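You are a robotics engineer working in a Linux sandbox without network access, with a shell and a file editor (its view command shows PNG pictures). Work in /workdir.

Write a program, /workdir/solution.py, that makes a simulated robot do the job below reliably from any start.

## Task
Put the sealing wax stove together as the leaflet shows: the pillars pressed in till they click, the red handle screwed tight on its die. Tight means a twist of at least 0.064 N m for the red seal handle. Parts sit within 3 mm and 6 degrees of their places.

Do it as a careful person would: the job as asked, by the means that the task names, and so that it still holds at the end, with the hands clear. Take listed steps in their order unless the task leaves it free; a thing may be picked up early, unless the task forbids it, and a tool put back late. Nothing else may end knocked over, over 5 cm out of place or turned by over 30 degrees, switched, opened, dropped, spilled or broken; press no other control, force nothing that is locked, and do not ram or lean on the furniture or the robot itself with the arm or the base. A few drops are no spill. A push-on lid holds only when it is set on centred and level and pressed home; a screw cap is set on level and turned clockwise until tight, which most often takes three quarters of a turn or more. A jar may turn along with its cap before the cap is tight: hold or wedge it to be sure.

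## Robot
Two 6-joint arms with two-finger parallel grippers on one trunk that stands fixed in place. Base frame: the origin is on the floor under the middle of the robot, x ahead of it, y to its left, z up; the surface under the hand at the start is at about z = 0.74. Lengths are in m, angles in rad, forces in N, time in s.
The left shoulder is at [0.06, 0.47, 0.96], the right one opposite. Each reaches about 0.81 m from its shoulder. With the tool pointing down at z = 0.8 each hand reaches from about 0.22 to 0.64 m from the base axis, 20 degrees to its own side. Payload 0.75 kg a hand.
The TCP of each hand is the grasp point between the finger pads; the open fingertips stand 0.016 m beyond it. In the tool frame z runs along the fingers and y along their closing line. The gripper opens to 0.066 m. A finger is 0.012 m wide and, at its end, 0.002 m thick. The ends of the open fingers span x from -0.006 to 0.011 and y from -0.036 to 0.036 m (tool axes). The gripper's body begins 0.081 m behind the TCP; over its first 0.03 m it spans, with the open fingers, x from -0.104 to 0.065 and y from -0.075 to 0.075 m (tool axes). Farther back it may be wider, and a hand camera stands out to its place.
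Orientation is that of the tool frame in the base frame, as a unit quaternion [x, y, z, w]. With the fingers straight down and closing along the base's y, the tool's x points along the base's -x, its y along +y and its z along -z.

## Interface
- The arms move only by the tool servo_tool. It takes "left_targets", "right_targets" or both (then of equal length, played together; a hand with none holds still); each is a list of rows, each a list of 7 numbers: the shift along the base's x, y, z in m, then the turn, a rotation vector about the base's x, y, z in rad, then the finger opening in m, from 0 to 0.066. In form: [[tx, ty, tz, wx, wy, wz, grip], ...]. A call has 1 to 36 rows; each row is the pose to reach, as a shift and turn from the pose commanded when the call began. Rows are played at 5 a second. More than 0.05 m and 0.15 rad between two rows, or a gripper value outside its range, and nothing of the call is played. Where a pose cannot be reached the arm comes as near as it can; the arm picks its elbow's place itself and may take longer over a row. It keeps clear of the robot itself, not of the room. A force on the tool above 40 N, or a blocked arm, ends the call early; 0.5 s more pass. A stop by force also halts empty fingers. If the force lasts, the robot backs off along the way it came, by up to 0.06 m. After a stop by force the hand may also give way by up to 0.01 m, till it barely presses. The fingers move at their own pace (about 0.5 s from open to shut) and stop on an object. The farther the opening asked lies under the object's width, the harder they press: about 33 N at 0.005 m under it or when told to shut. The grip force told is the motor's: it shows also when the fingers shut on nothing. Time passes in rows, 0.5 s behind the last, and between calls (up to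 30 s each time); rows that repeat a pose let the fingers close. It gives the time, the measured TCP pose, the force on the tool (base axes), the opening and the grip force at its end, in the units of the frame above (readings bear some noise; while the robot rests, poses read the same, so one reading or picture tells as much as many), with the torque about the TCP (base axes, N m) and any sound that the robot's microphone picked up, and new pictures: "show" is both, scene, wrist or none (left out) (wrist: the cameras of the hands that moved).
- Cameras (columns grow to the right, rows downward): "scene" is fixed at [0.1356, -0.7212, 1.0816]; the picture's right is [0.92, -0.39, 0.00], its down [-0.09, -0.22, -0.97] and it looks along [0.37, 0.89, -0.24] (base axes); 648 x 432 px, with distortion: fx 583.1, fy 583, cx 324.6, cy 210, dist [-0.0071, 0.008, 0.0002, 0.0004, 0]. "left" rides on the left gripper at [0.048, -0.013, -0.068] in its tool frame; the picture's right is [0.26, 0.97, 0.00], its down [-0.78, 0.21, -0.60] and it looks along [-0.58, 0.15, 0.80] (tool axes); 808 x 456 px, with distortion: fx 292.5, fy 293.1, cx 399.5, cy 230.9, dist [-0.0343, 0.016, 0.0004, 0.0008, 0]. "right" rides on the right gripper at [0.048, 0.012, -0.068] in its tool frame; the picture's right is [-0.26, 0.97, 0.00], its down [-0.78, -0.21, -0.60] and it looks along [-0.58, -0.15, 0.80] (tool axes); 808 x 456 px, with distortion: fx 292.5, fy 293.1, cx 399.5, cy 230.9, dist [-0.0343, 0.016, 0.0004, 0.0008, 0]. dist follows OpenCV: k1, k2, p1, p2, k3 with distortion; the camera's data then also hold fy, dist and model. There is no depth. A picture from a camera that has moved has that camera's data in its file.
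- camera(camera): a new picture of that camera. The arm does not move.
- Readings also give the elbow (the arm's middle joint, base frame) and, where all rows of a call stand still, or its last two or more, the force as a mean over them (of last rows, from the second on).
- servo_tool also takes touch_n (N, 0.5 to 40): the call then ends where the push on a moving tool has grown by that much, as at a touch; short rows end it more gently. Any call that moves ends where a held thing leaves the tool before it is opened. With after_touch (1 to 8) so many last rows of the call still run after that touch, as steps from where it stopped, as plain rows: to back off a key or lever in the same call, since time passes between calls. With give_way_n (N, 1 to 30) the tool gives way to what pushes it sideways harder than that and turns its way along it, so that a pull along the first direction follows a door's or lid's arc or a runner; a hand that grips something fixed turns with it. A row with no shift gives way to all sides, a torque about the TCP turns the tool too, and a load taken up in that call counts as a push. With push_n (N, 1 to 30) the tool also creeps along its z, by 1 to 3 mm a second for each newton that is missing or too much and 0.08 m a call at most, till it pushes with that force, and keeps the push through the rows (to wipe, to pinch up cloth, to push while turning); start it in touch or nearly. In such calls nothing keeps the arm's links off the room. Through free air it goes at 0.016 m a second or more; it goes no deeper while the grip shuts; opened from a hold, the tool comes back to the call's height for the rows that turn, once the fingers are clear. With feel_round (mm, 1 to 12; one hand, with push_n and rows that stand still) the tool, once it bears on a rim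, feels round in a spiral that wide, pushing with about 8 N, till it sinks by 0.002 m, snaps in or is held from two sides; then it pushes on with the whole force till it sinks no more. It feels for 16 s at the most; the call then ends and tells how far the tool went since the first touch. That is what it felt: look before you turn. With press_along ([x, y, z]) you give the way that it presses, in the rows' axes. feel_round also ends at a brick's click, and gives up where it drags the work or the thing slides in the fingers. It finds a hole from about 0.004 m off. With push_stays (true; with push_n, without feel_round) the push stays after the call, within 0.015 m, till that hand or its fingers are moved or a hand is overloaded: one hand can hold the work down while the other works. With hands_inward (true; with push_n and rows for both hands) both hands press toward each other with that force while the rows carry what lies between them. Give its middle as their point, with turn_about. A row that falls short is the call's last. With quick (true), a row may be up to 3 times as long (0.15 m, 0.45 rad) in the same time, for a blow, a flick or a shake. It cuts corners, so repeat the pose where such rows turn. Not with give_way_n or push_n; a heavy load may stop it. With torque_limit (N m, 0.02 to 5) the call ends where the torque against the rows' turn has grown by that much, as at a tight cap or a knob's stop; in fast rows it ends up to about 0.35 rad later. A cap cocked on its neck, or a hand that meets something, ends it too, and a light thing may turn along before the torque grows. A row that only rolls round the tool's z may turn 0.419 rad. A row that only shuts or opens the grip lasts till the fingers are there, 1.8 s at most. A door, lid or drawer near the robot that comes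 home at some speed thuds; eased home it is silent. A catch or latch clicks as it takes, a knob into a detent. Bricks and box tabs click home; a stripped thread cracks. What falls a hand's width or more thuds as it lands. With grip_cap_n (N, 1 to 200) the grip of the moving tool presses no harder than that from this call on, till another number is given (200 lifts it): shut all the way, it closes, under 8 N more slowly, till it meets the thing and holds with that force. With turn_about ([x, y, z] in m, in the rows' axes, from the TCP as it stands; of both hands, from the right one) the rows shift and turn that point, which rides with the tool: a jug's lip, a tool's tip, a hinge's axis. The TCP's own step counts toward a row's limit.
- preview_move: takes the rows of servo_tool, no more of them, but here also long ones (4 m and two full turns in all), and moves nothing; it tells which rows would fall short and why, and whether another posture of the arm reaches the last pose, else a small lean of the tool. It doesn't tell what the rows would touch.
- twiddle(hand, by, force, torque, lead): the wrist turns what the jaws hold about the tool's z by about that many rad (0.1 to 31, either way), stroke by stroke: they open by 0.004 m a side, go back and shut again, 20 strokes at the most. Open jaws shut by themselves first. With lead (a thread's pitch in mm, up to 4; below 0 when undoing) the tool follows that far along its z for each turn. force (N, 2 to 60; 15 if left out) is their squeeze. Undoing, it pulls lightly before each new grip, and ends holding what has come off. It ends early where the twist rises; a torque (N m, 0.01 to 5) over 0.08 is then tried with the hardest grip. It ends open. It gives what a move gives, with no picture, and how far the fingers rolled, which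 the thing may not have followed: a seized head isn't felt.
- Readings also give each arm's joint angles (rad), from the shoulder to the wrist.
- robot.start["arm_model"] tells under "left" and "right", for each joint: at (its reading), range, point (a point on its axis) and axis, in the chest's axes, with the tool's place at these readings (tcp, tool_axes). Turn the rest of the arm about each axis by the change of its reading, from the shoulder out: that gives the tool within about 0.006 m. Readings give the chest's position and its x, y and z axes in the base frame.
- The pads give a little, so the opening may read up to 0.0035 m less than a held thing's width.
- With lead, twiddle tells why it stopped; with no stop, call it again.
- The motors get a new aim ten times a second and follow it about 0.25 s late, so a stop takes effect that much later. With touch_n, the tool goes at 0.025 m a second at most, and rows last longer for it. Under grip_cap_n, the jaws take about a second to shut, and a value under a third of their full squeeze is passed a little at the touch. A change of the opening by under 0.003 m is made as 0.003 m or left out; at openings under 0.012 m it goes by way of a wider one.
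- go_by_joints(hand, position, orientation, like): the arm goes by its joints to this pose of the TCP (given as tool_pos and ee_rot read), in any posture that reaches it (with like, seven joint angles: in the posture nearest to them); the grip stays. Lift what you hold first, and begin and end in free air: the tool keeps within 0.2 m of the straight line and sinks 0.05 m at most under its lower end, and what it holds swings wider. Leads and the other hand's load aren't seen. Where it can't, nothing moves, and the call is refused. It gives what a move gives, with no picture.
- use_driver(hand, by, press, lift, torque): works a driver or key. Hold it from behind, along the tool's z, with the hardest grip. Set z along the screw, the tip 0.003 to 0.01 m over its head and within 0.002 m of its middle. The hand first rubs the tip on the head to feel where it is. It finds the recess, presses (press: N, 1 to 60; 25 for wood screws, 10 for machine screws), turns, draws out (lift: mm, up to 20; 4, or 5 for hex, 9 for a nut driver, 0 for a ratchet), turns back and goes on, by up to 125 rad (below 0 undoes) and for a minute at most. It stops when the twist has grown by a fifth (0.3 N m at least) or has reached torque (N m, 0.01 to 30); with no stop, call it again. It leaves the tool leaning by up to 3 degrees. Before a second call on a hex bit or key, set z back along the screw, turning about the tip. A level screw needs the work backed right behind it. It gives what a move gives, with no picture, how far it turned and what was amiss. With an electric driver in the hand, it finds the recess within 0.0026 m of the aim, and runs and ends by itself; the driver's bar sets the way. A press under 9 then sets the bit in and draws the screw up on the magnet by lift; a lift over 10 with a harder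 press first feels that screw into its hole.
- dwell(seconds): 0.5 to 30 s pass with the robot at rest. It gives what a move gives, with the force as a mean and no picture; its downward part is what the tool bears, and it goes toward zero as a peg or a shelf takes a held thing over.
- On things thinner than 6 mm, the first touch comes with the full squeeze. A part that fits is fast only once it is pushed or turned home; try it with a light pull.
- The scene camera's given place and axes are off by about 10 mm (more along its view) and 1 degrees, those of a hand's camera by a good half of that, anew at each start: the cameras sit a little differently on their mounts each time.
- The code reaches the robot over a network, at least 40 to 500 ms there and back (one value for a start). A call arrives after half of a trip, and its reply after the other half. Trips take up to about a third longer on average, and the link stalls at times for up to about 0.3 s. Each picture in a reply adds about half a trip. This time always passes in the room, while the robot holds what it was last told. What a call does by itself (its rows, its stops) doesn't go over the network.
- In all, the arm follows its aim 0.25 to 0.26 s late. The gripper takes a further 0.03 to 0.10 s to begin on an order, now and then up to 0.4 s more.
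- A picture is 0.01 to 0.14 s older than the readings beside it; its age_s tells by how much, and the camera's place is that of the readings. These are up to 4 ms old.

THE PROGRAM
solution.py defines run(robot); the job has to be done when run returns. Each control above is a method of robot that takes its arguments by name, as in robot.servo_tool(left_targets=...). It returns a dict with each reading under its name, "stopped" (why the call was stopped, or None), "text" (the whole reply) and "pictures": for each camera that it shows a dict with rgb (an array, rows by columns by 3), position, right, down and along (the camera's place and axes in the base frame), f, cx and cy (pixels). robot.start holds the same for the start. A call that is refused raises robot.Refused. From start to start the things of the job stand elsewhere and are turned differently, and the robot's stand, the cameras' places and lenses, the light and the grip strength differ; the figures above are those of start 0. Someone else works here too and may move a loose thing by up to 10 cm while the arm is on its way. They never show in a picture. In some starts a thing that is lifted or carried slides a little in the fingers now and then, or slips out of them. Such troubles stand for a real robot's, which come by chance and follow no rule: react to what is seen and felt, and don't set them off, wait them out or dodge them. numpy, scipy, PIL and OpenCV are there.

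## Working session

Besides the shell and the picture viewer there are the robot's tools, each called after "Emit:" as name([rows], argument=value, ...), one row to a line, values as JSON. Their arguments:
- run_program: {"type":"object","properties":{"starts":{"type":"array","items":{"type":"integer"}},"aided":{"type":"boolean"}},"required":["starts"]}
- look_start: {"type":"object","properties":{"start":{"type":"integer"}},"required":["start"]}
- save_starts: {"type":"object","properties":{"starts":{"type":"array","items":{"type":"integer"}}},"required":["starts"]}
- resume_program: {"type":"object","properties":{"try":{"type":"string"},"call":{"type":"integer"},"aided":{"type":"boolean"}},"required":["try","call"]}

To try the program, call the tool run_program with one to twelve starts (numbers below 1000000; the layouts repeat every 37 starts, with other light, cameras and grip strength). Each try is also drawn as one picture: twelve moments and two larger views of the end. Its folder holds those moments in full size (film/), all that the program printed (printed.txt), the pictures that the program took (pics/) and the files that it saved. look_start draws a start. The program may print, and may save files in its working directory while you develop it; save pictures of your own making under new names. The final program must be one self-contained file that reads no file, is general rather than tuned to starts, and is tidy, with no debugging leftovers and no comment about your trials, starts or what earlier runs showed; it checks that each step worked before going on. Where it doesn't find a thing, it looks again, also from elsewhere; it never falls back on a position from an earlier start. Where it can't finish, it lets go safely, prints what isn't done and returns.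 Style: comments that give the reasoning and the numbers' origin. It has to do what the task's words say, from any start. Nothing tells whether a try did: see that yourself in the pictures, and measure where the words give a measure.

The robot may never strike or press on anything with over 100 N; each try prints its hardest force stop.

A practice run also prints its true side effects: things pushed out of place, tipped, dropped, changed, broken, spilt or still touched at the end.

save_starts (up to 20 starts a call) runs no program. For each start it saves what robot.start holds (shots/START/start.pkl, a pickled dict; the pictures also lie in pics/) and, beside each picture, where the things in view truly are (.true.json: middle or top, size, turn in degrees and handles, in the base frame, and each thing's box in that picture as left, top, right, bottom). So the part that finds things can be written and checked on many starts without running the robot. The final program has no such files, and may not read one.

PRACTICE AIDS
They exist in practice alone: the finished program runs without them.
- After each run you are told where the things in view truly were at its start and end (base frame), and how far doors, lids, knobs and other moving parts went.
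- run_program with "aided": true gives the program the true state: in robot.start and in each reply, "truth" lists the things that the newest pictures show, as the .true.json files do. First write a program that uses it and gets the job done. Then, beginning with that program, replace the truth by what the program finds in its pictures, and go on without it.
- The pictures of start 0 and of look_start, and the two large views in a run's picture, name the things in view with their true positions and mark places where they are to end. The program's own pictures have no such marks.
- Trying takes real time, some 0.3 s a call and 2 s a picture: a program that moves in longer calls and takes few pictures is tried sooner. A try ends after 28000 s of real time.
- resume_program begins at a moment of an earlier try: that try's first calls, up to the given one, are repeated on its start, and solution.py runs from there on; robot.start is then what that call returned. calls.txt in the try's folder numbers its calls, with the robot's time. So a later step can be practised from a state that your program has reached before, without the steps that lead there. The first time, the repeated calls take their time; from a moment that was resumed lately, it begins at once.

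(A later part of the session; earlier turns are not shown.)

```bash
cd /workdir/dev; cat m_job.py; cat x_job.py
```

```text
from m_work import *
# ------------------------------------------------------------------ the job

STROKE_GAPE = 0.036  # 5 mm a side round the handle's bulb
# The pads slip on the bulb at about 0.0125 N m for each newton of grip.  16 N thus gives
# 0.2 N m, three times the twist asked for, and no more: the grip is the slip clutch.
STROKE_GRIP = 16
TIGHT_RISE = 0.09  # N m more than in a free stroke; like strokes differ by a third of that


class Assembler(Worker):
    """The leaflet's steps, each checked before the next."""

    # ---- parts that only have to be set in their places

    def sits(self, hand, part, high=3.5):
        """Look whether the part is in its place.

        Its recess leaves it a millimetre of play; on the rim it would stand 8 mm
        higher, or askew.  Pictures tell its place to 1 mm and its tilt to 3 degrees.
        """
        part.T = self.scene.base.T @ self.scene.seat_like(part)
        if not self.sight(hand, part):
            return False
        off, turn = self.scene.miss(part)
        return norm(off[:2]) < 2.5 * MM and off[2] < high * MM and turn < part.kind.askew

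    def settled(self, hand, part, high=3.5):
        """Whether the part is in its place; before giving up on it, it is looked at from another side."""
        if not self.sits(hand, part, high):
            view = self.look_at(apply(self.scene.base.T @ part.seat, part.kind.key), 0.14, 0.4)
            if view is None or not self.sits(self.busy, part, high):
                return False
        return True

    def place(self, part):
        hand = self.fetch(part)
        self.lower_in(hand, part)
        self.let_go(hand, hand.held_width + 0.010)
        part.seated = self.settled(hand, part)
        if not part.seated:
            raise Trouble("the %s doesn't sit in its place" % part.name)

    # ---- pillars

    def fit_pillar(self, pillar):
        """Stand a pillar in its hole, unless it stands there already, and press it home."""
        if self.in_seat(pillar, 3):
            hand, R = self.pressing_hand(pillar)
        else:
            hand = self.fetch(pillar)
            hand.heard = ""
            self.lower_in(hand, pillar)
            self.let_go(hand, 0.022, 0)
            R = hand.T[:3, :3]
        self.press_home(hand, pillar, R)
        pillar.T, pillar.seated = self.scene.base.T @ pillar.seat, True

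    def in_seat(self, part, high):
        off, turn = self.scene.miss(part)
        return part.known and norm(off[:2]) < 2.5 * MM and off[2] < high * MM and turn < 10 * DEG

    def pressing_hand(self, pillar):
        """Bring the better placed hand above a standing pillar; gives it and the tool's axes."""
        top = shifted(pillar.T, 0.02 * EZ)
        plan = self.transfer(pillar, top, top)
        if plan.cost == np.inf:
            raise Trouble("no hand gets at the pillar")
        T = top @ plan.turn @ plan.grasp
        self.travel(plan.hand, backed(T, 0.04), 0.022)
        plan.hand.heard = ""
        return plan.hand, T[:3, :3]

    def press_home(self, hand, pillar, R):
        """Hold a standing pillar upright by its spigot and press on its shoulder till it clicks."""
        height, corner = 3.5, np.array([6.8 if R[2, 0] < 0 else -1.5, 0, 16]) * MM

        def shoulder(above=0.0):
            return apply(self.scene.base.T @ pillar.seat, (52 + above) * MM * EZ)

        self.move(hand, backed(pose(shoulder(height) - R @ corner, R), 0.006), step=0.015)
        for _ in range(4):
            if not self.sits(hand, pillar) and not self.in_seat(pillar, 4):
                break
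            self.move(hand, pose(shoulder(height) - R @ corner, R), step=0.004)
            hand.squeeze(0)
            if 3 * MM < hand.opening < 7 * MM:
                T = hand.centred(shoulder())
                self.bear_down(hand, shifted(T, (shoulder() - apply(T, corner)) * EZ))
            else:
                # Shut on the body is too low, shut on nothing too high.
                height += 1.5 if hand.opening > 7 * MM else -1.5
            hand.squeeze(0.018)
            if "snap" in hand.heard:
                break
            self.move(hand, backed(hand.T, 0.005), step=0.004)
        self.move(hand, backed(hand.T, 0.025), step=0.02, settle=False)
        if "snap" not in hand.heard:
            self.settled(hand, pillar)
            raise Trouble("a pillar didn't click")

    def bear_down(self, hand, T):
        """Press ever harder at this pose till something clicks, then ease off.

        The soft joints press the harder the farther the command lies beyond the
        touch.  They also give sideways, which tilts the pillar; the aim makes up for it.
        """
        q, way, aim = hand.joints_for(T, hand.q), np.eye(6)[1], np.zeros(3)
        for force in (4, 8, 12, 15, 18, 21, 24, 26, 28, 30, 30, 30):
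            if hand.send([shifted(hand.commanded(q, way, -force * EZ), aim)]):
                return
            if "snap" in hand.heard:
                break
            aim -= (hand.T - T)[:3, 3] * (1, 1, 0)
        hand.send([shifted(hand.commanded(q, way * k, -force * k * EZ), aim * k) for k in (0.6, 0.3, 0)])

    # ---- the handle

    def round_handle(self, T, turn):
        """A tool pose carried clockwise round the upright handle's axis."""
        axis = self.scene.base.T @ self.scene.handle.seat
        return nudged(T, np.r_[0, 0, 0, -turn * EZ], axis[:3, 3])

    def arc(self, T, first, last):
        return [self.round_handle(T, a) for a in np.linspace(first, last, 2 + int(abs(last - first) / 0.11))[1:]]

    def sweeps(self, hand, T):
        """Poses all round the handle, from T on, and how far the hand can turn from each."""
        scene, step = self.scene, 5 * DEG
        poses = np.array([self.round_handle(T, k * step) for k in range(72)])
        q, bodies = hand.chain.inverse(poses @ inv(hand.T) @ hand.read), scene.obstacles(scene.handle)
        # With the elbow bent by less than 0.6 rad the hand strays from its circle by several mm.
        fine = (hand.strain(poses) < 1.6) & (q[:, 2] - hand.chain.crank > 0.6) & (np.abs(q - np.roll(q, 1, 0)).max(1) < 0.3)
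        fine[fine] = [clearance(P, STROKE_GAPE, bodies) > 0 for P in poses[fine]]
        return poses, np.array([np.argmin(np.r_[np.roll(fine, -k), False]) - 1 for k in range(72)]) * step

    def plan_strokes(self):
        """The hand, first pose (in the base's frame) and sweep of the longest strokes; a steep hand is the steadier."""
        base, plans = self.scene.base.T, []
        for hand, lean in product(self.hands, range(10, 65, 5)):
            poses, sweeps = self.sweeps(hand, base @ self.scene.handle.seat @ pinches((0, 0, 56), 0, [lean])[0][0])
            sweeps = np.minimum(sweeps, 150 * DEG)
            plans.append((sweeps.max() - 1.5 * lean * DEG, hand, inv(base) @ poses[sweeps.argmax()], sweeps.max()))
        _, hand, T, sweep = max(plans, key=lambda plan: plan[0])
        if sweep < 20 * DEG:
            raise Trouble("no hand has room to turn the handle")
        return hand, T, sweep

    def stroke(self, hand, sweep):
        """Carry the hand clockwise round the handle; gives the twist that it then feels."""
        T = hand.centred((self.scene.base.T @ self.scene.handle.seat)[:3, 3])
        # One newton downward keeps the die on the floor of its pocket.
        self.move(hand, *self.arc(T, 0, sweep), settle=False, push=-EZ)
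        return hand.reply[hand.name + "_torque"][2]

    def screw_tight(self, handle):
        """Turn the handle stroke by stroke till it is down on the die and the pads slip on it twice running."""
        hand, first, sweep = self.plan_strokes()
        scene, free, slips = self.scene, [], 0
        self.travel(hand, backed(scene.base.T @ first, 0.04), STROKE_GAPE)
        # The thread is three turns long; twice that allows for strokes that the handle doesn't follow.
        for _ in range(3 + int(6 * 2 * np.pi / sweep)):
            if not self.sits(hand, handle, 8):
                self.move(hand, backed(hand.T, 0.04))
                if not self.settled(hand, handle, 8):
                    raise Trouble("the handle doesn't stand on the die")
                self.travel(hand, backed(scene.base.T @ first, 0.04), STROKE_GAPE)
            elif slips >= 2 and scene.miss(handle)[0][2] < 2.2 * MM:
                self.move(hand, backed(hand.T, 0.05))
                return
            T = scene.base.T @ first
            self.move(hand, T, step=0.015)
            # The first stroke is made with open fingers, to feel the arm's own friction.
            if free:
                hand.squeeze(0, STROKE_GRIP)
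            twist = self.stroke(hand, sweep)
            slips = slips + 1 if free and twist > np.median(free) + TIGHT_RISE else 0
            free += [twist] * (slips == 0)
            hand.squeeze(STROKE_GAPE)
            self.move(hand, *self.arc(T, sweep, 0))
        raise Trouble("the handle didn't come tight")

    def fit_handle(self, handle):
        if not self.in_seat(handle, 8):
            hand = self.fetch(handle)
            self.lower_in(hand, handle)
            # A first turn, where there is room for it, catches the thread before the fingers open.
            sweep = min(self.sweeps(hand, hand.T)[1][0], 90 * DEG)
            if sweep > 0:
                self.stroke(hand, sweep)
            self.let_go(hand, STROKE_GAPE, 0.03)
        self.screw_tight(handle)
        handle.seated = True

    # ---- the whole

    def recover(self):
        """After a mishap: draw the hand back, lay down what it holds, and see whether a lost part fell into its place."""
        hand = self.busy
        if hand.held:
            self.lift(hand)
            self.look(hand)
            self.lay_aside(hand)
        else:
            self.let_go(hand, max(hand.grip, min(hand.opening + 0.012, OPEN)), 0.03)
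        self.view = self.look(hand)

    def inspect(self):
        """The hand has worked close to the spoon and the hob: look whether they still sit as they should."""
        scene = self.scene
        self.look_at(apply(scene.base.T, (0, 0.01, 0.06)), 0.17)
        for part in (scene.hob, scene.spoon):
            part.seated = self.settled(self.busy, part)

    def assemble(self):
        """Do the first step that isn't done, over and over; a step gets six tries."""
        scene, failures = self.scene, Counter()
        steps = {"pillar": self.fit_pillar, "handle": self.fit_handle}
        while not all(part.seated for part in scene.parts):
            part = next(part for part in scene.parts if not part.seated)
            if failures[part] == 6:
                return
            failures[part] += 1
            try:
                steps.get(part.name, self.place)(part)
                if all(part.seated for part in scene.parts):
                    self.inspect()
            except (Trouble, self.robot.Refused) as trouble:
                print("Trying again:", trouble)
                with suppress(Trouble, self.robot.Refused):
                    self.recover()

    def finish(self):
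        """Put down whatever is still held and take both hands clear."""
        for hand in sorted(self.hands, key=lambda hand: hand is not self.busy):
            with suppress(Trouble, self.robot.Refused):
                if hand.held:
                    self.set_down(hand, self.low_over_felt(hand))
            with suppress(Trouble, self.robot.Refused):
                if hand.held:
                    self.let_go(hand, OPEN)
                self.swing(hand, self.park_pose(hand))


def run(robot):
    worker = Assembler(robot)
    try:
        worker.search(worker.find_board())
        worker.assemble()
    except (Trouble, robot.Refused) as trouble:
        print("Giving up:", trouble)
    if worker.scene is None:
        print("Not done: nothing is assembled.")
        return
    worker.finish()
    missing = [part.name for part in worker.scene.parts if not part.seated]
    print("Not done: " + ", ".join(missing) + "." if missing else "The stove is assembled.")
from m_job import *
import pickle, time, sys, types, os, traceback, builtins
U6=np.repeat([MM,DEG],3)
np.set_printoptions(precision=1,suppress=True,linewidth=190)
RESUME=None
class Log:
    def __init__(s, robot):
        s.r=robot; s.rec=[]; s.Refused=robot.Refused; s.start=robot.start; s.base=0; s.f=open('log.txt','w',buffering=1)
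        s.rec.append(('start',{},s.pack(robot.start),{})); s.truth={}; s.things=[]; s.t=0; s.note(robot.start)
    def say(s,*a): builtins.print(s.n,*a,file=s.f)
    def note(s,o):
        s.last=o; s.t=o.get('time',s.t)
        if o.get('truth'):
            s.things=o['truth']
            for t in o['truth']: s.truth[t['name']]=t
    def pack(s,o):
        o=dict(o)
        if 'pictures' in o: o['pictures']={c:{k:v for k,v in p.items() if k!='rgb'} for c,p in o['pictures'].items()}
        for c in ('left','right','scene'): o.pop(c,None)
        return o
    def tag(s,**k): s.rec[-1][3].update(k)
    @property
    def n(s): return len(s.rec)-1+s.base
    def __getattr__(s,n):
        if n.startswith('__'): raise AttributeError(n)
        f=getattr(s.r,n)
        def g(**k):
            try: o=f(**k)
            except s.Refused as e: s.say('   !! refused',n,str(e)[:200]); raise
            s.rec.append((n,k,s.pack(o),{})); s.note(o)
            if o.get('heard') or o.get('stopped') or 'out of reach' in o.get('text',''): s.say('   !!',o.get('heard'),o.get('stopped'),'OUT OF REACH'*('out of reach' in o.get('text','')))
            return o
        return g
    def save(s): pickle.dump((s.base,s.rec),open('log.pkl','wb'))
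def register():
    m=types.ModuleType('sol'); m.__dict__.update(globals()); sys.modules['sol']=m; mod=Body.__module__
    for v in list(globals().values()):
        if isinstance(v,type) and v.__module__==mod: v.__module__='sol'
def checkpoint(w):
    r=w.robot; v=w.view; w.robot=w.view=None
    for h in w.hands: h.robot=None; h.reply=r.pack(h.reply)
    pickle.dump((w,r.n),open('ck_%03d.pkl'%r.n,'wb')); w.robot=r; w.view=v
    for h in w.hands: h.robot=r
def W_(w,p): return apply(inv(w.scene.work),p)/MM
def spy(r):
    say=r.say; S={}
    def wrap_(cls,name):
        def deco(f):
            old=getattr(cls,name); setattr(cls,name,lambda *a,**k:f(old,*a,**k))
        return deco
    def fs(f): return '%d/%.2f'%(f.count,f.share)
    def TW(p): return (np.array(p)-np.array(r.truth['wax project board']['centre'])*[1,1,0]-[.05,-.02,.747])/MM
    def near(w,part):
        c=[t for t in r.things if part.name.split()[0] in t['name']]
        if not c: return ''
        t=min(c,key=lambda t:norm(TW(t['centre'])-W_(w,part.middle))); return 'true %s t%s y%s'%(TW(t['centre']).round(),t['tilt'],t['yaw'])
    def parts(w): return [(p.name,p.T,p.known) for p in w.scene.parts]
    @wrap_(Worker,'look')
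    def _(old,w,h):
        T=h.T; hold=h.hold; v=old(w,h); S['w']=w
        r.tag(cam=v.T,tool=h.T,hand=h.name,mount=h.mount,opening=h.opening,base=w.scene.base.T,work=w.scene.work,parts=parts(w))
        say('look',fs(v.fit),'inn',change(T,h.T)/U6,'base',fs(v.base_fit),(change(w.scene.work,w.scene.base.T)/U6)[[0,1,2,5]])
        if h.held: m=w.scene.miss(h.held); say('   held',fs(v.held_fit),'slid',change(hold,h.hold,PINCH)/U6,'miss',m[0]/MM,'%.1f'%(m[1]/DEG),near(w,h.held))
        return v
    @wrap_(Worker,'sight')
    def _(old,w,h,p):
        T=p.T; ok=old(w,h,p); r.tag(parts=parts(w)); m=w.scene.miss(p)
        say('   sight',p.name,ok,fs(w.view.part_fit),'moved',change(T,p.T,p.middle)/U6,'at',W_(w,apply(p.T,(p.kind.points.min(0)+p.kind.points.max(0))/2)).round(),'t%.0f'%(angle(p.T[:3,2],EZ)/DEG),*(('miss',m[0]/MM,'%.1f'%(m[1]/DEG)) if norm(m[0])<.02 else ()),near(w,p)); return ok
    def rep(h,tag,q):
        want=nudged(h.chain.forward(q),h.error.at(q))
        say(tag,h.name[0],'t%.0f'%r.t,'off',change(want,h.T)/U6,'F',h.reply[h.name+'_contact_force'],'g%.1f'%(h.opening/MM),'q',h.q)
    @wrap_(Hand,'follow')
    def _(old,h,path,*a,**k): st=old(h,path,*a,**k); rep(h,'move',path[-1]); return st
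    @wrap_(Hand,'squeeze')
    def _(old,h,*a,**k): q=h.q; old(h,*a,**k); rep(h,'grip',q)
    @wrap_(Scene,'scan')
    def _(old,sc,v):
        t=time.time(); h=old(sc,v); say('scan %.1fs'%(time.time()-t),'; '.join('%s %.2f %s%s d%.2f %s'%(n,q,'' if wh else 'cut ','OK' if k else '',norm(p-v.eye),(apply(inv(sc.work),p)/MM).round()) for n,q,wh,k,p in v.matches if q>.8)); return h
    @wrap_(Worker,'plan')
    def _(old,w,p):
        pl,d=old(w,p); P=p.T@pl.turn@pl.grasp; say('PLAN',p.name,pl.hand.name,'%.1f'%pl.cost,'direct' if d else 'aside','lean %.0f side %.0f spare %.0f'%(angle(pl.grasp[:3,2],-EZ)/DEG,np.arcsin(P[2,1])/DEG,(pl.gape-pl.width)/MM/2)); return pl,d
    @wrap_(Assembler,'plan_strokes')
    def _(old,w): h,T,a=old(w); say('STROKES',h.name,'%.0f lean %.0f'%(a/DEG,angle(T[:3,2],-EZ)/DEG)); return h,T,a
    @wrap_(Assembler,'stroke')
    def _(old,w,h,a): t=old(w,h,a); say('TWIST %.2f'%t,near(w,w.scene.handle)); return t
    @wrap_(Worker,'way_is_free')
    def _(old,w,h,stops):
        ok=old(w,h,stops); S['n']=0 if ok else S.get('n',0)+1
        if S['n']>=16: say('   !! NO FREE WAY'); S['n']=0
        return ok
    for name in ('place','fit_pillar','fit_handle'):
        @wrap_(Assembler,name)
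        def _(old,w,p):
            checkpoint(w); say('--- STEP',p.name,'t',r.t)
            try: old(w,p)
            except Trouble as e: say('TROUBLE',e); raise
    for name in ('recover','inspect','finish'):
        @wrap_(Assembler,name)
        def _(old,w,name=name):
            say('---',name)
            try: old(w)
            except Trouble as e: say('TROUBLE in',name,e); raise
final_run=run
def run(robot):
    register(); r=Log(robot); spy(r); t0=time.time()
    try:
        if RESUME:
            w,r.base=pickle.load(open(RESUME,'rb')); w.robot=r; K=kinds()
            for h in w.hands: h.robot=r
            for p in w.scene.parts: p.kind=K[p.name]
            w.assemble(); w.finish(); print([p.name for p in w.scene.parts if not p.seated])
        else: final_run(r)
    except Exception: traceback.print_exc(file=sys.stdout)
    finally: r.save(); r.say('END real %.0f'%(time.time()-t0))
```

```bash
cd /workdir/dev; cat m_work.py
```

```text
from m_scene import *
# ------------------------------------------------- taking and setting parts

TABLE_MIDDLE = np.array([0.52, 0.06, 0.747])  # the middle of what both arms reach, at the felt's height


class Trouble(Exception):
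    """A step didn't go as it should; the text says what was seen or felt."""


class Worker:
    """The two hands at work in the scene."""

    def __init__(self, robot):
        self.robot = robot
        self.hands = [Hand(robot, "left"), Hand(robot, "right")]
        self.scene, self.busy, self.view = None, None, None

    # ---- looking

    def look(self, hand):
        """A new picture, by which the hand, the base and a held part are placed anew."""
        scene, part = self.scene, hand.held
        if part:
            part.T = hand.T @ hand.hold
        view = hand.picture()
        hand.locate(view, scene.fixed, scene.things())
        if part:
            self.look_in_hand(hand, view)
        view.shows_base = scene.follow_base(view)
        return view

    def look_at(self, p, distance, aside=0.0):
        """Look at a point with whichever free hand gets there more easily, from about this far."""
        options = [(hand, T, cost + 10 * more + 0.3 * (hand is not self.busy))
                   for hand, more in product(self.hands, (0, 0.05, 0.1, 0.15)) if not hand.held
                   for T, cost in zip(*hand.viewpoints(p, distance + more, aside))]
        bodies = self.scene.obstacles()
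        best, _ = cheapest(np.array([cost for _, _, cost in options]),
                           lambda k: 0 if clearance(options[k][1], OPEN, bodies) > 0.02 else np.inf)
        if best is None:
            return None
        hand, T, _ = options[best[0]]
        self.travel(hand, T, OPEN)
        return self.look(hand)

    def find_board(self):
        """Each hand looks down on its own half of the table; together they place the board."""
        guess, sightings, views = pose(TABLE_MIDDLE), [], []
        for hand in self.hands[::-1]:
            side = np.sign(hand.chain.shoulder[1])
            for x, y, distance in ((-0.1, 0.2, 0.34), (-0.04, 0.14, 0.38), (-0.14, 0.14, 0.38), (-0.04, 0.26, 0.38)):
                poses, costs = hand.viewpoints(TABLE_MIDDLE + (x, side * y, 0), distance)
                hand.swing([hand.joints_for(poses[costs.argmin()], np.zeros(6))], grip=OPEN)
                if hand.calibrate():
                    view = hand.picture()
                    camera = camera_over_board(view, guess)
                    if camera is not None:
                        sightings.append((hand, camera))
                        views.append(view)
                        break
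            else:
                raise Trouble("the %s hand's camera doesn't find the project board" % hand.name)
        self.scene = scene = Scene(place_board(sightings, guess))
        for (hand, camera), view in zip(sightings, views):
            hand.error.allow_turn(scene.work[:3, 3], 1 * DEG)
            hand.locate(view, scene.fixed, scene.things(), scene.work @ camera)
            scene.follow_base(view)
        scene.find_leaflet(views)
        return views

    def search(self, views, near=None):
        """Find all lost parts: in these views, then by looking where they most likely are."""
        scene, views = self.scene, list(views)
        x, y = (np.arange(a - SEARCH_MARGIN, b + SEARCH_MARGIN, 25) for a, b in FELT)
        cells = apply(scene.work, np.stack(np.meshgrid(x, y, [0]), -1).reshape(-1, 3) * MM)
        gaps = np.linalg.norm(cells[:, None] - cells, axis=2)
        away = scene.off_felt(cells).clip(0) * MM if near is None else np.linalg.norm(cells - near, axis=1)
        chance, hints, tried = np.exp(-away / 0.05), [], []
        for look in range(18):
            for view in filter(None, views):
                hints += scene.scan(view)
                # A cell counts as searched where it shows with its neighbours, so that a part there shows whole.
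                shown = view.shows(view.project(cells)) & (np.linalg.norm(cells - view.eye, axis=1) < 0.5)
                for body in scene.things():
                    shown &= ~body.blocks(view.eye, cells + 0.02 * EZ)
                chance[shown] *= 0.4
                chance[~((gaps < 0.04) @ ~shown)] *= 0.1
            if all(part.known for part in scene.parts):
                return
            done = tried + [part.middle for part in scene.parts if part.known and not part.seated]
            hints = [(quality, part, p) for quality, part, p in hints
                     if not part.known and all(norm(p - q) > 0.03 for q in done)]
            if hints and look % 3 < 2:
                tried.append(max(hints, key=lambda hint: hint[0])[2])
                views = [self.look_at(tried[-1], 0.18)]
            else:
                spot = ((gaps < 0.07) @ chance).argmax()
                views = [self.look_at(cells[spot], 0.26, (0, 0.5, 0, -0.5)[look % 4])]
                chance[gaps[spot] < 0.07] *= 0.5
        raise Trouble("the %s is not to be found" % next(part.name for part in scene.parts if not part.known))

    def look_in_hand(self, hand, view):
        """Parts slide along the pads and swivel about the closing line, but hardly otherwise."""
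        part, turn, pinch = hand.held, np.kron(np.eye(2), hand.T[:3, :3]), apply(hand.T, PINCH)
        fits = []
        for tries, slide, swivel in ((0, 2, 4), (1500, 5, 12), (5000, 8, 30)):
            part.T = hand.T @ hand.hold
            cov = turn @ spread((slide, 0.7, slide), (1.5, swivel, 2 + slide / 2)) @ turn.T
            fit = refit(part, [view], self.scene.things(part), cov, tries, pivot=pinch)
            fits.append((fit.share - 0.05 * len(fits), part.T, fit))
            if fit.share > 0.65:
                break
        share, T, view.held_fit = max(fits, key=lambda f: f[0])
        if share > 0.4:
            hand.hold = inv(hand.T) @ T
        part.T = hand.T @ hand.hold

    def sight(self, hand, part):
        """Look at a part that isn't held.  If it isn't about where it was thought, it counts as lost."""
        self.view, before, fits = self.look(hand), part.T, []
        for tries, cov in ((0, spread(3, 5)), (1500, spread((8, 8, 3), (10, 10, 15)))):
            part.T = before
            fit = refit(part, [self.view], self.scene.things(part), cov, tries)
            fits.append((fit.share * (fit.count > 30) - 0.05 * len(fits), part.T, fit))
            if fits[-1][0] > 0.65:
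                break
        share, T, self.view.part_fit = max(fits, key=lambda f: f[0])
        part.known = share > 0.4
        part.T = T if part.known else before
        return part.known

    def find_base(self, hand):
        """The base isn't where it was: look for it from higher and higher up."""
        for _ in range(3):
            T = shifted(hand.T, 0.06 * EZ)
            self.move(hand, shifted(T, -0.03 * unit(T[:3, 3] - hand.chain.shoulder)))
            if self.scene.follow_base(self.look(hand), far=True):
                return
        raise Trouble("the base is not to be found")

    # ---- going about

    def park_pose(self, hand):
        side = np.sign(hand.chain.shoulder[1])
        return pose(hand.chain.shoulder + (0.2, -0.12 * side, 0.03), leaning(-0.55 * side, 0.1))

    def way_is_free(self, hand, stops):
        """Whether hand and load keep 25 mm from all things, or less only near the two ends."""
        X = hand_skin(hand.opening)[::3]
        if hand.held:
            X = np.vstack([X, apply(hand.hold, hand.held.kind.points[::3])])
        bodies = self.scene.obstacles(hand.held)
        path = np.vstack([np.linspace(a, b, 2 + int(np.abs(b - a).max() / 0.05)) for a, b in zip(stops, stops[1:])])
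        clouds = [apply(nudged(hand.chain.forward(q), hand.error.at(q)), X) for q in path]
        ends = [(cloud, room(cloud, bodies).min()) for cloud in (clouds[0], clouds[-1])]
        for cloud in clouds:
            need = min(0.7 * gap - 1 * MM + 0.2 * norm(cloud[0] - end[0]) for end, gap in ends)
            if room(cloud, bodies).min() < min(need, 0.025):
                return False
        return True

    def travel(self, hand, T, grip=None):
        """Take a hand to a pose; the other first gets out of the way."""
        if hand is not self.busy:
            other = self.hands[hand is self.hands[0]]
            self.swing(other, self.park_pose(other))
            self.busy = hand
        self.swing(hand, T, grip)

    def swing(self, hand, T, grip=None):
        """Swing to a pose, rising at the shoulder no more than it takes to pass over things."""
        goal, up = hand.joints_for(T, np.zeros(6)), -np.eye(6)[1]
        park = hand.joints_for(self.park_pose(hand), np.zeros(6))
        rises = [(0, 0), (0.07, 0), (0, 0.07), (0.07, 0.07), (0.15, 0), (0, 0.15), (0.15, 0.15), (0.25, 0.25)]
        for detour, (first, last) in product(([], [park]), rises):
            stops = [hand.q + first * up] * (first > 0) + detour + [goal + last * up] * (last > 0) + [goal]
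            if self.way_is_free(hand, [hand.q] + stops):
                break
        hand.swing(stops, grip=grip)
        self.check(hand)

    def check(self, hand):
        """Raise Trouble if the held part is gone or the last move was cut short."""
        part = hand.held
        if part and hand.opening < 0.5 * hand.held_width:
            part.T, part.known, hand.held = hand.T @ hand.hold, False, None
            raise Trouble("the %s slipped out of the fingers" % part.name)
        if hand.reply["stopped"]:
            raise Trouble("the %s arm was stopped: %s" % (hand.name, hand.reply["stopped"]))

    def move(self, hand, *waypoints, **options):
        hand.move(*waypoints, **options)
        self.check(hand)

    # ---- taking

    def transfer(self, part, start, goal):
        bodies = self.scene.obstacles(part)
        plans = [Transfer(hand, part.kind, start, goal, bodies, self.scene.floor) for hand in self.hands]
        return min(plans, key=lambda plan: plan.cost)

    def quick_costs(self, part, T):
        """By hand and grasp, how awkward it is to hold the part at T."""
        return np.array([grasp_costs(hand, part.kind, T, self.scene.floor)[1].min(0) for hand in self.hands])

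    def places_aside(self, part):
        """Poses in which the part could lie on free felt, with quick costs of holding it there and of going on."""
        poses = [T @ pose(R=turn_z(a)) @ part.kind.rests[0] for T in self.scene.free_spots(part)
                 for a in np.arange(12) * 30 * DEG]
        bodies = self.scene.things(part)
        poses = np.array([T for T in poses if room(apply(T, part.kind.points), bodies).min() > 0.015])
        there = np.array([self.quick_costs(part, T) for T in poses]) + part.kind.dislike
        return poses, there, (there + self.quick_costs(part, self.seat_goal(part))).min((1, 2))

    def plan(self, part):
        """Take the part straight to its seat if an arm can; else first lay it down anew."""
        seat = self.seat_goal(part)
        direct = self.transfer(part, part.T, seat)
        if direct.cost < 4:
            return direct, True
        poses, there, onward = self.places_aside(part)
        least = (there + self.quick_costs(part, part.T)).min((1, 2)) + onward
        best, cost = cheapest(least, lambda k: self.transfer(part, part.T, poses[k]).cost
                              + self.transfer(part, poses[k], seat).cost - least[k], 12)
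        if cost + 1 < direct.cost:
            return self.transfer(part, part.T, poses[best]), False
        if direct.cost == np.inf:
            raise Trouble("no hand gets at the %s" % part.name)
        return direct, True

    def pick(self, part, plan):
        """Close in on a part, looking at each stage; False if it isn't where it was."""
        hand, grasp, part.T = plan.hand, plan.grasp, part.T @ plan.turn
        self.travel(hand, backed(part.T @ grasp, 0.07), plan.gape)
        for stage, slack in enumerate((0.015, 0.008, 0.008, 0.008)):
            before = part.T
            if not self.sight(hand, part):
                part.not_at.append(part.middle)
            if not part.known or norm(change(before @ grasp, part.T @ grasp) * (1, 1, 1, .04, .04, .04)) > slack:
                if stage:
                    self.move(hand, backed(hand.T, 0.04), step=0.02)
                return False
            T = backed(part.T @ grasp, 0.022 * (stage == 0))
            # The pads are 10 mm wide, and closing evens out an error along their own line.
            if stage > 1 and norm((inv(T) @ hand.T)[:3, 3] * (1, 0.5, 1)) < 1.5 * MM:
                break
            self.move(hand, T, step=0.012 if stage else 0.025, free=stage < 2)
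        self.close_on(hand, part, plan)
        return True

    def close_on(self, hand, part, plan):
        hand.squeeze(0, part.kind.force)
        part.handled, part.seated = True, False
        # The pads give, so the opening reads up to 3.5 mm under the width.
        if not -4.5 * MM < hand.opening - plan.width < 3 * MM:
            found = hand.opening
            self.let_go(hand, plan.gape)
            raise Trouble("the fingers shut to %.1f mm on the %s" % (found / MM, part.name))
        # Closing centres the part between the pads and squares it to them.
        hold, pinch = inv(hand.T) @ part.T, apply(plan.grasp, PINCH)
        square = rotvec(turn_onto(hold[:3, :3] @ plan.grasp[:3, 1], EY))
        hand.hold = nudged(hold, np.r_[-apply(hold, pinch)[1] * EY, square], apply(hold, pinch))
        hand.held, hand.held_width, part.not_at = part, plan.width, []

    def fetch(self, part):
        """Get the part into a hand in a way that lets it be seated, laying it down anew where needed."""
        for _ in range(8):
            if not part.known:
                self.search([self.view], part.middle)
            plan, direct = self.plan(part)
            if self.pick(part, plan):
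                self.lift(plan.hand)
                self.look(plan.hand)
                if direct:
                    return plan.hand
                self.lay_aside(plan.hand)
        raise Trouble("the %s can't be got hold of" % part.name)

    def lift(self, hand):
        T = hand.T
        self.move(hand, shifted(T, 0.012 * EZ), shifted(T, 0.04 * EZ), step=0.014, settle=False)

    def let_go(self, hand, opening, back=0.04):
        if hand.held:
            hand.held.T, hand.held = hand.T @ hand.hold, None
        hand.squeeze(opening)
        if back:
            hand.move(backed(hand.T, back), step=0.02, settle=False)

    # ---- setting

    def choose_turn(self, hand, goal):
        """Which of its like turns suits the part at this goal, as it now sits in the hand."""
        poses, bodies = goal @ hand.held.kind.turns @ inv(hand.hold), self.scene.obstacles(hand.held)
        best, _ = cheapest(pose_costs(hand, poses, self.scene.floor),
                           lambda k: crowding(poses[k], hand.held_width + 0.008, bodies), 12)
        if best is None:
            raise Trouble("the %s can't be set as it sits in the fingers" % hand.held.name)
        return hand.held.kind.turns[best]

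    def seat_goal(self, part):
        return self.scene.base.T @ shifted(part.seat, part.kind.drop * EZ)

    def lay_aside(self, hand):
        """Lay the held part on the felt, if possible so that it can be taken from there to its seat."""
        part, kind, floor = hand.held, hand.held.kind, self.scene.floor
        poses, _, onward = self.places_aside(part)
        tools, bodies = poses[:, None] @ kind.turns @ inv(hand.hold), self.scene.obstacles(part)

        def extra(k, turn):
            cost = crowding(tools[k, turn], hand.held_width + 0.012, bodies)
            return cost if cost == np.inf else cost + self.transfer(part, poses[k], self.seat_goal(part)).cost - onward[k]

        best, _ = cheapest(pose_costs(hand, tools, floor) + onward[:, None], extra, 40)
        self.set_down(hand, self.low_over_felt(hand) if best is None else tools[best])
        self.sight(hand, part)

    def low_over_felt(self, hand):
        """A tool pose with the held part, however it sits in the fingers, just above a free spot."""
        X = np.vstack([apply(hand.hold, hand.held.kind.points), hand_skin(hand.opening)])
        tools = np.array([pose(spot[:3, 3] - (X @ R[2]).min() * EZ + 1 * MM * EZ, R)
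                          for spot in self.scene.free_spots(hand.held)
                          for R in leaning(hand.heading(spot[:3, 3]), np.arange(0, 50, 10) * DEG)])
        return tools[pose_costs(hand, tools, self.scene.floor).argmin()]

    def set_down(self, hand, T):
        goal = T @ hand.hold
        self.travel(hand, shifted(T, 0.02 * EZ))
        self.look(hand)
        self.move(hand, goal @ inv(hand.hold), step=0.005, free=False)
        self.let_go(hand, hand.held_width + 0.012)

    def lower_in(self, hand, part):
        """Bring the held part over its seat and feel it in.

        The arm lands a millimetre or so off, about the play of these fits.  A
        part that lands on the rim tells by how much, and the next try aims off by that.
        """
        kind, scene, aim = part.kind, self.scene, np.zeros(3)

        def over(height):
            return scene.base.T @ shifted(seat, aim + (kind.entry + height * MM) * EZ) @ inv(hand.hold)

        for _ in range(3):
            seat = part.seat @ self.choose_turn(hand, self.seat_goal(part))
            self.travel(hand, over(25))
            if not self.look(hand).shows_base:
                self.find_base(hand)
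            elif norm(change(hand.T, over(25)) * (1, 1, 1, .05, .05, .05)) < 0.012:
                break
        self.move(hand, over(5), step=0.01)
        self.look(hand)
        for _ in range(8):
            if clearance(over(-4.5), hand.opening, scene.obstacles(part)) < -1 * MM:
                raise Trouble("the %s has slid too far in the fingers" % part.name)
            self.move(hand, over(3), over(-4.5), step=0.003, free=False)
            self.look(hand)
            off, turn = scene.miss(part)
            if off[2] < kind.entry - 2 * MM and norm(off[:2]) < 2.5 * MM and turn < 6 * DEG:
                if off[2] > kind.drop + 1.5 * MM:
                    self.move(hand, over((kind.drop - kind.entry) / MM), step=0.003, free=False)
                return
            aim = np.clip(aim - 0.7 * off * (1, 1, 0), -4 * MM, 4 * MM)
        raise Trouble("the %s didn't go into its place" % part.name)
```

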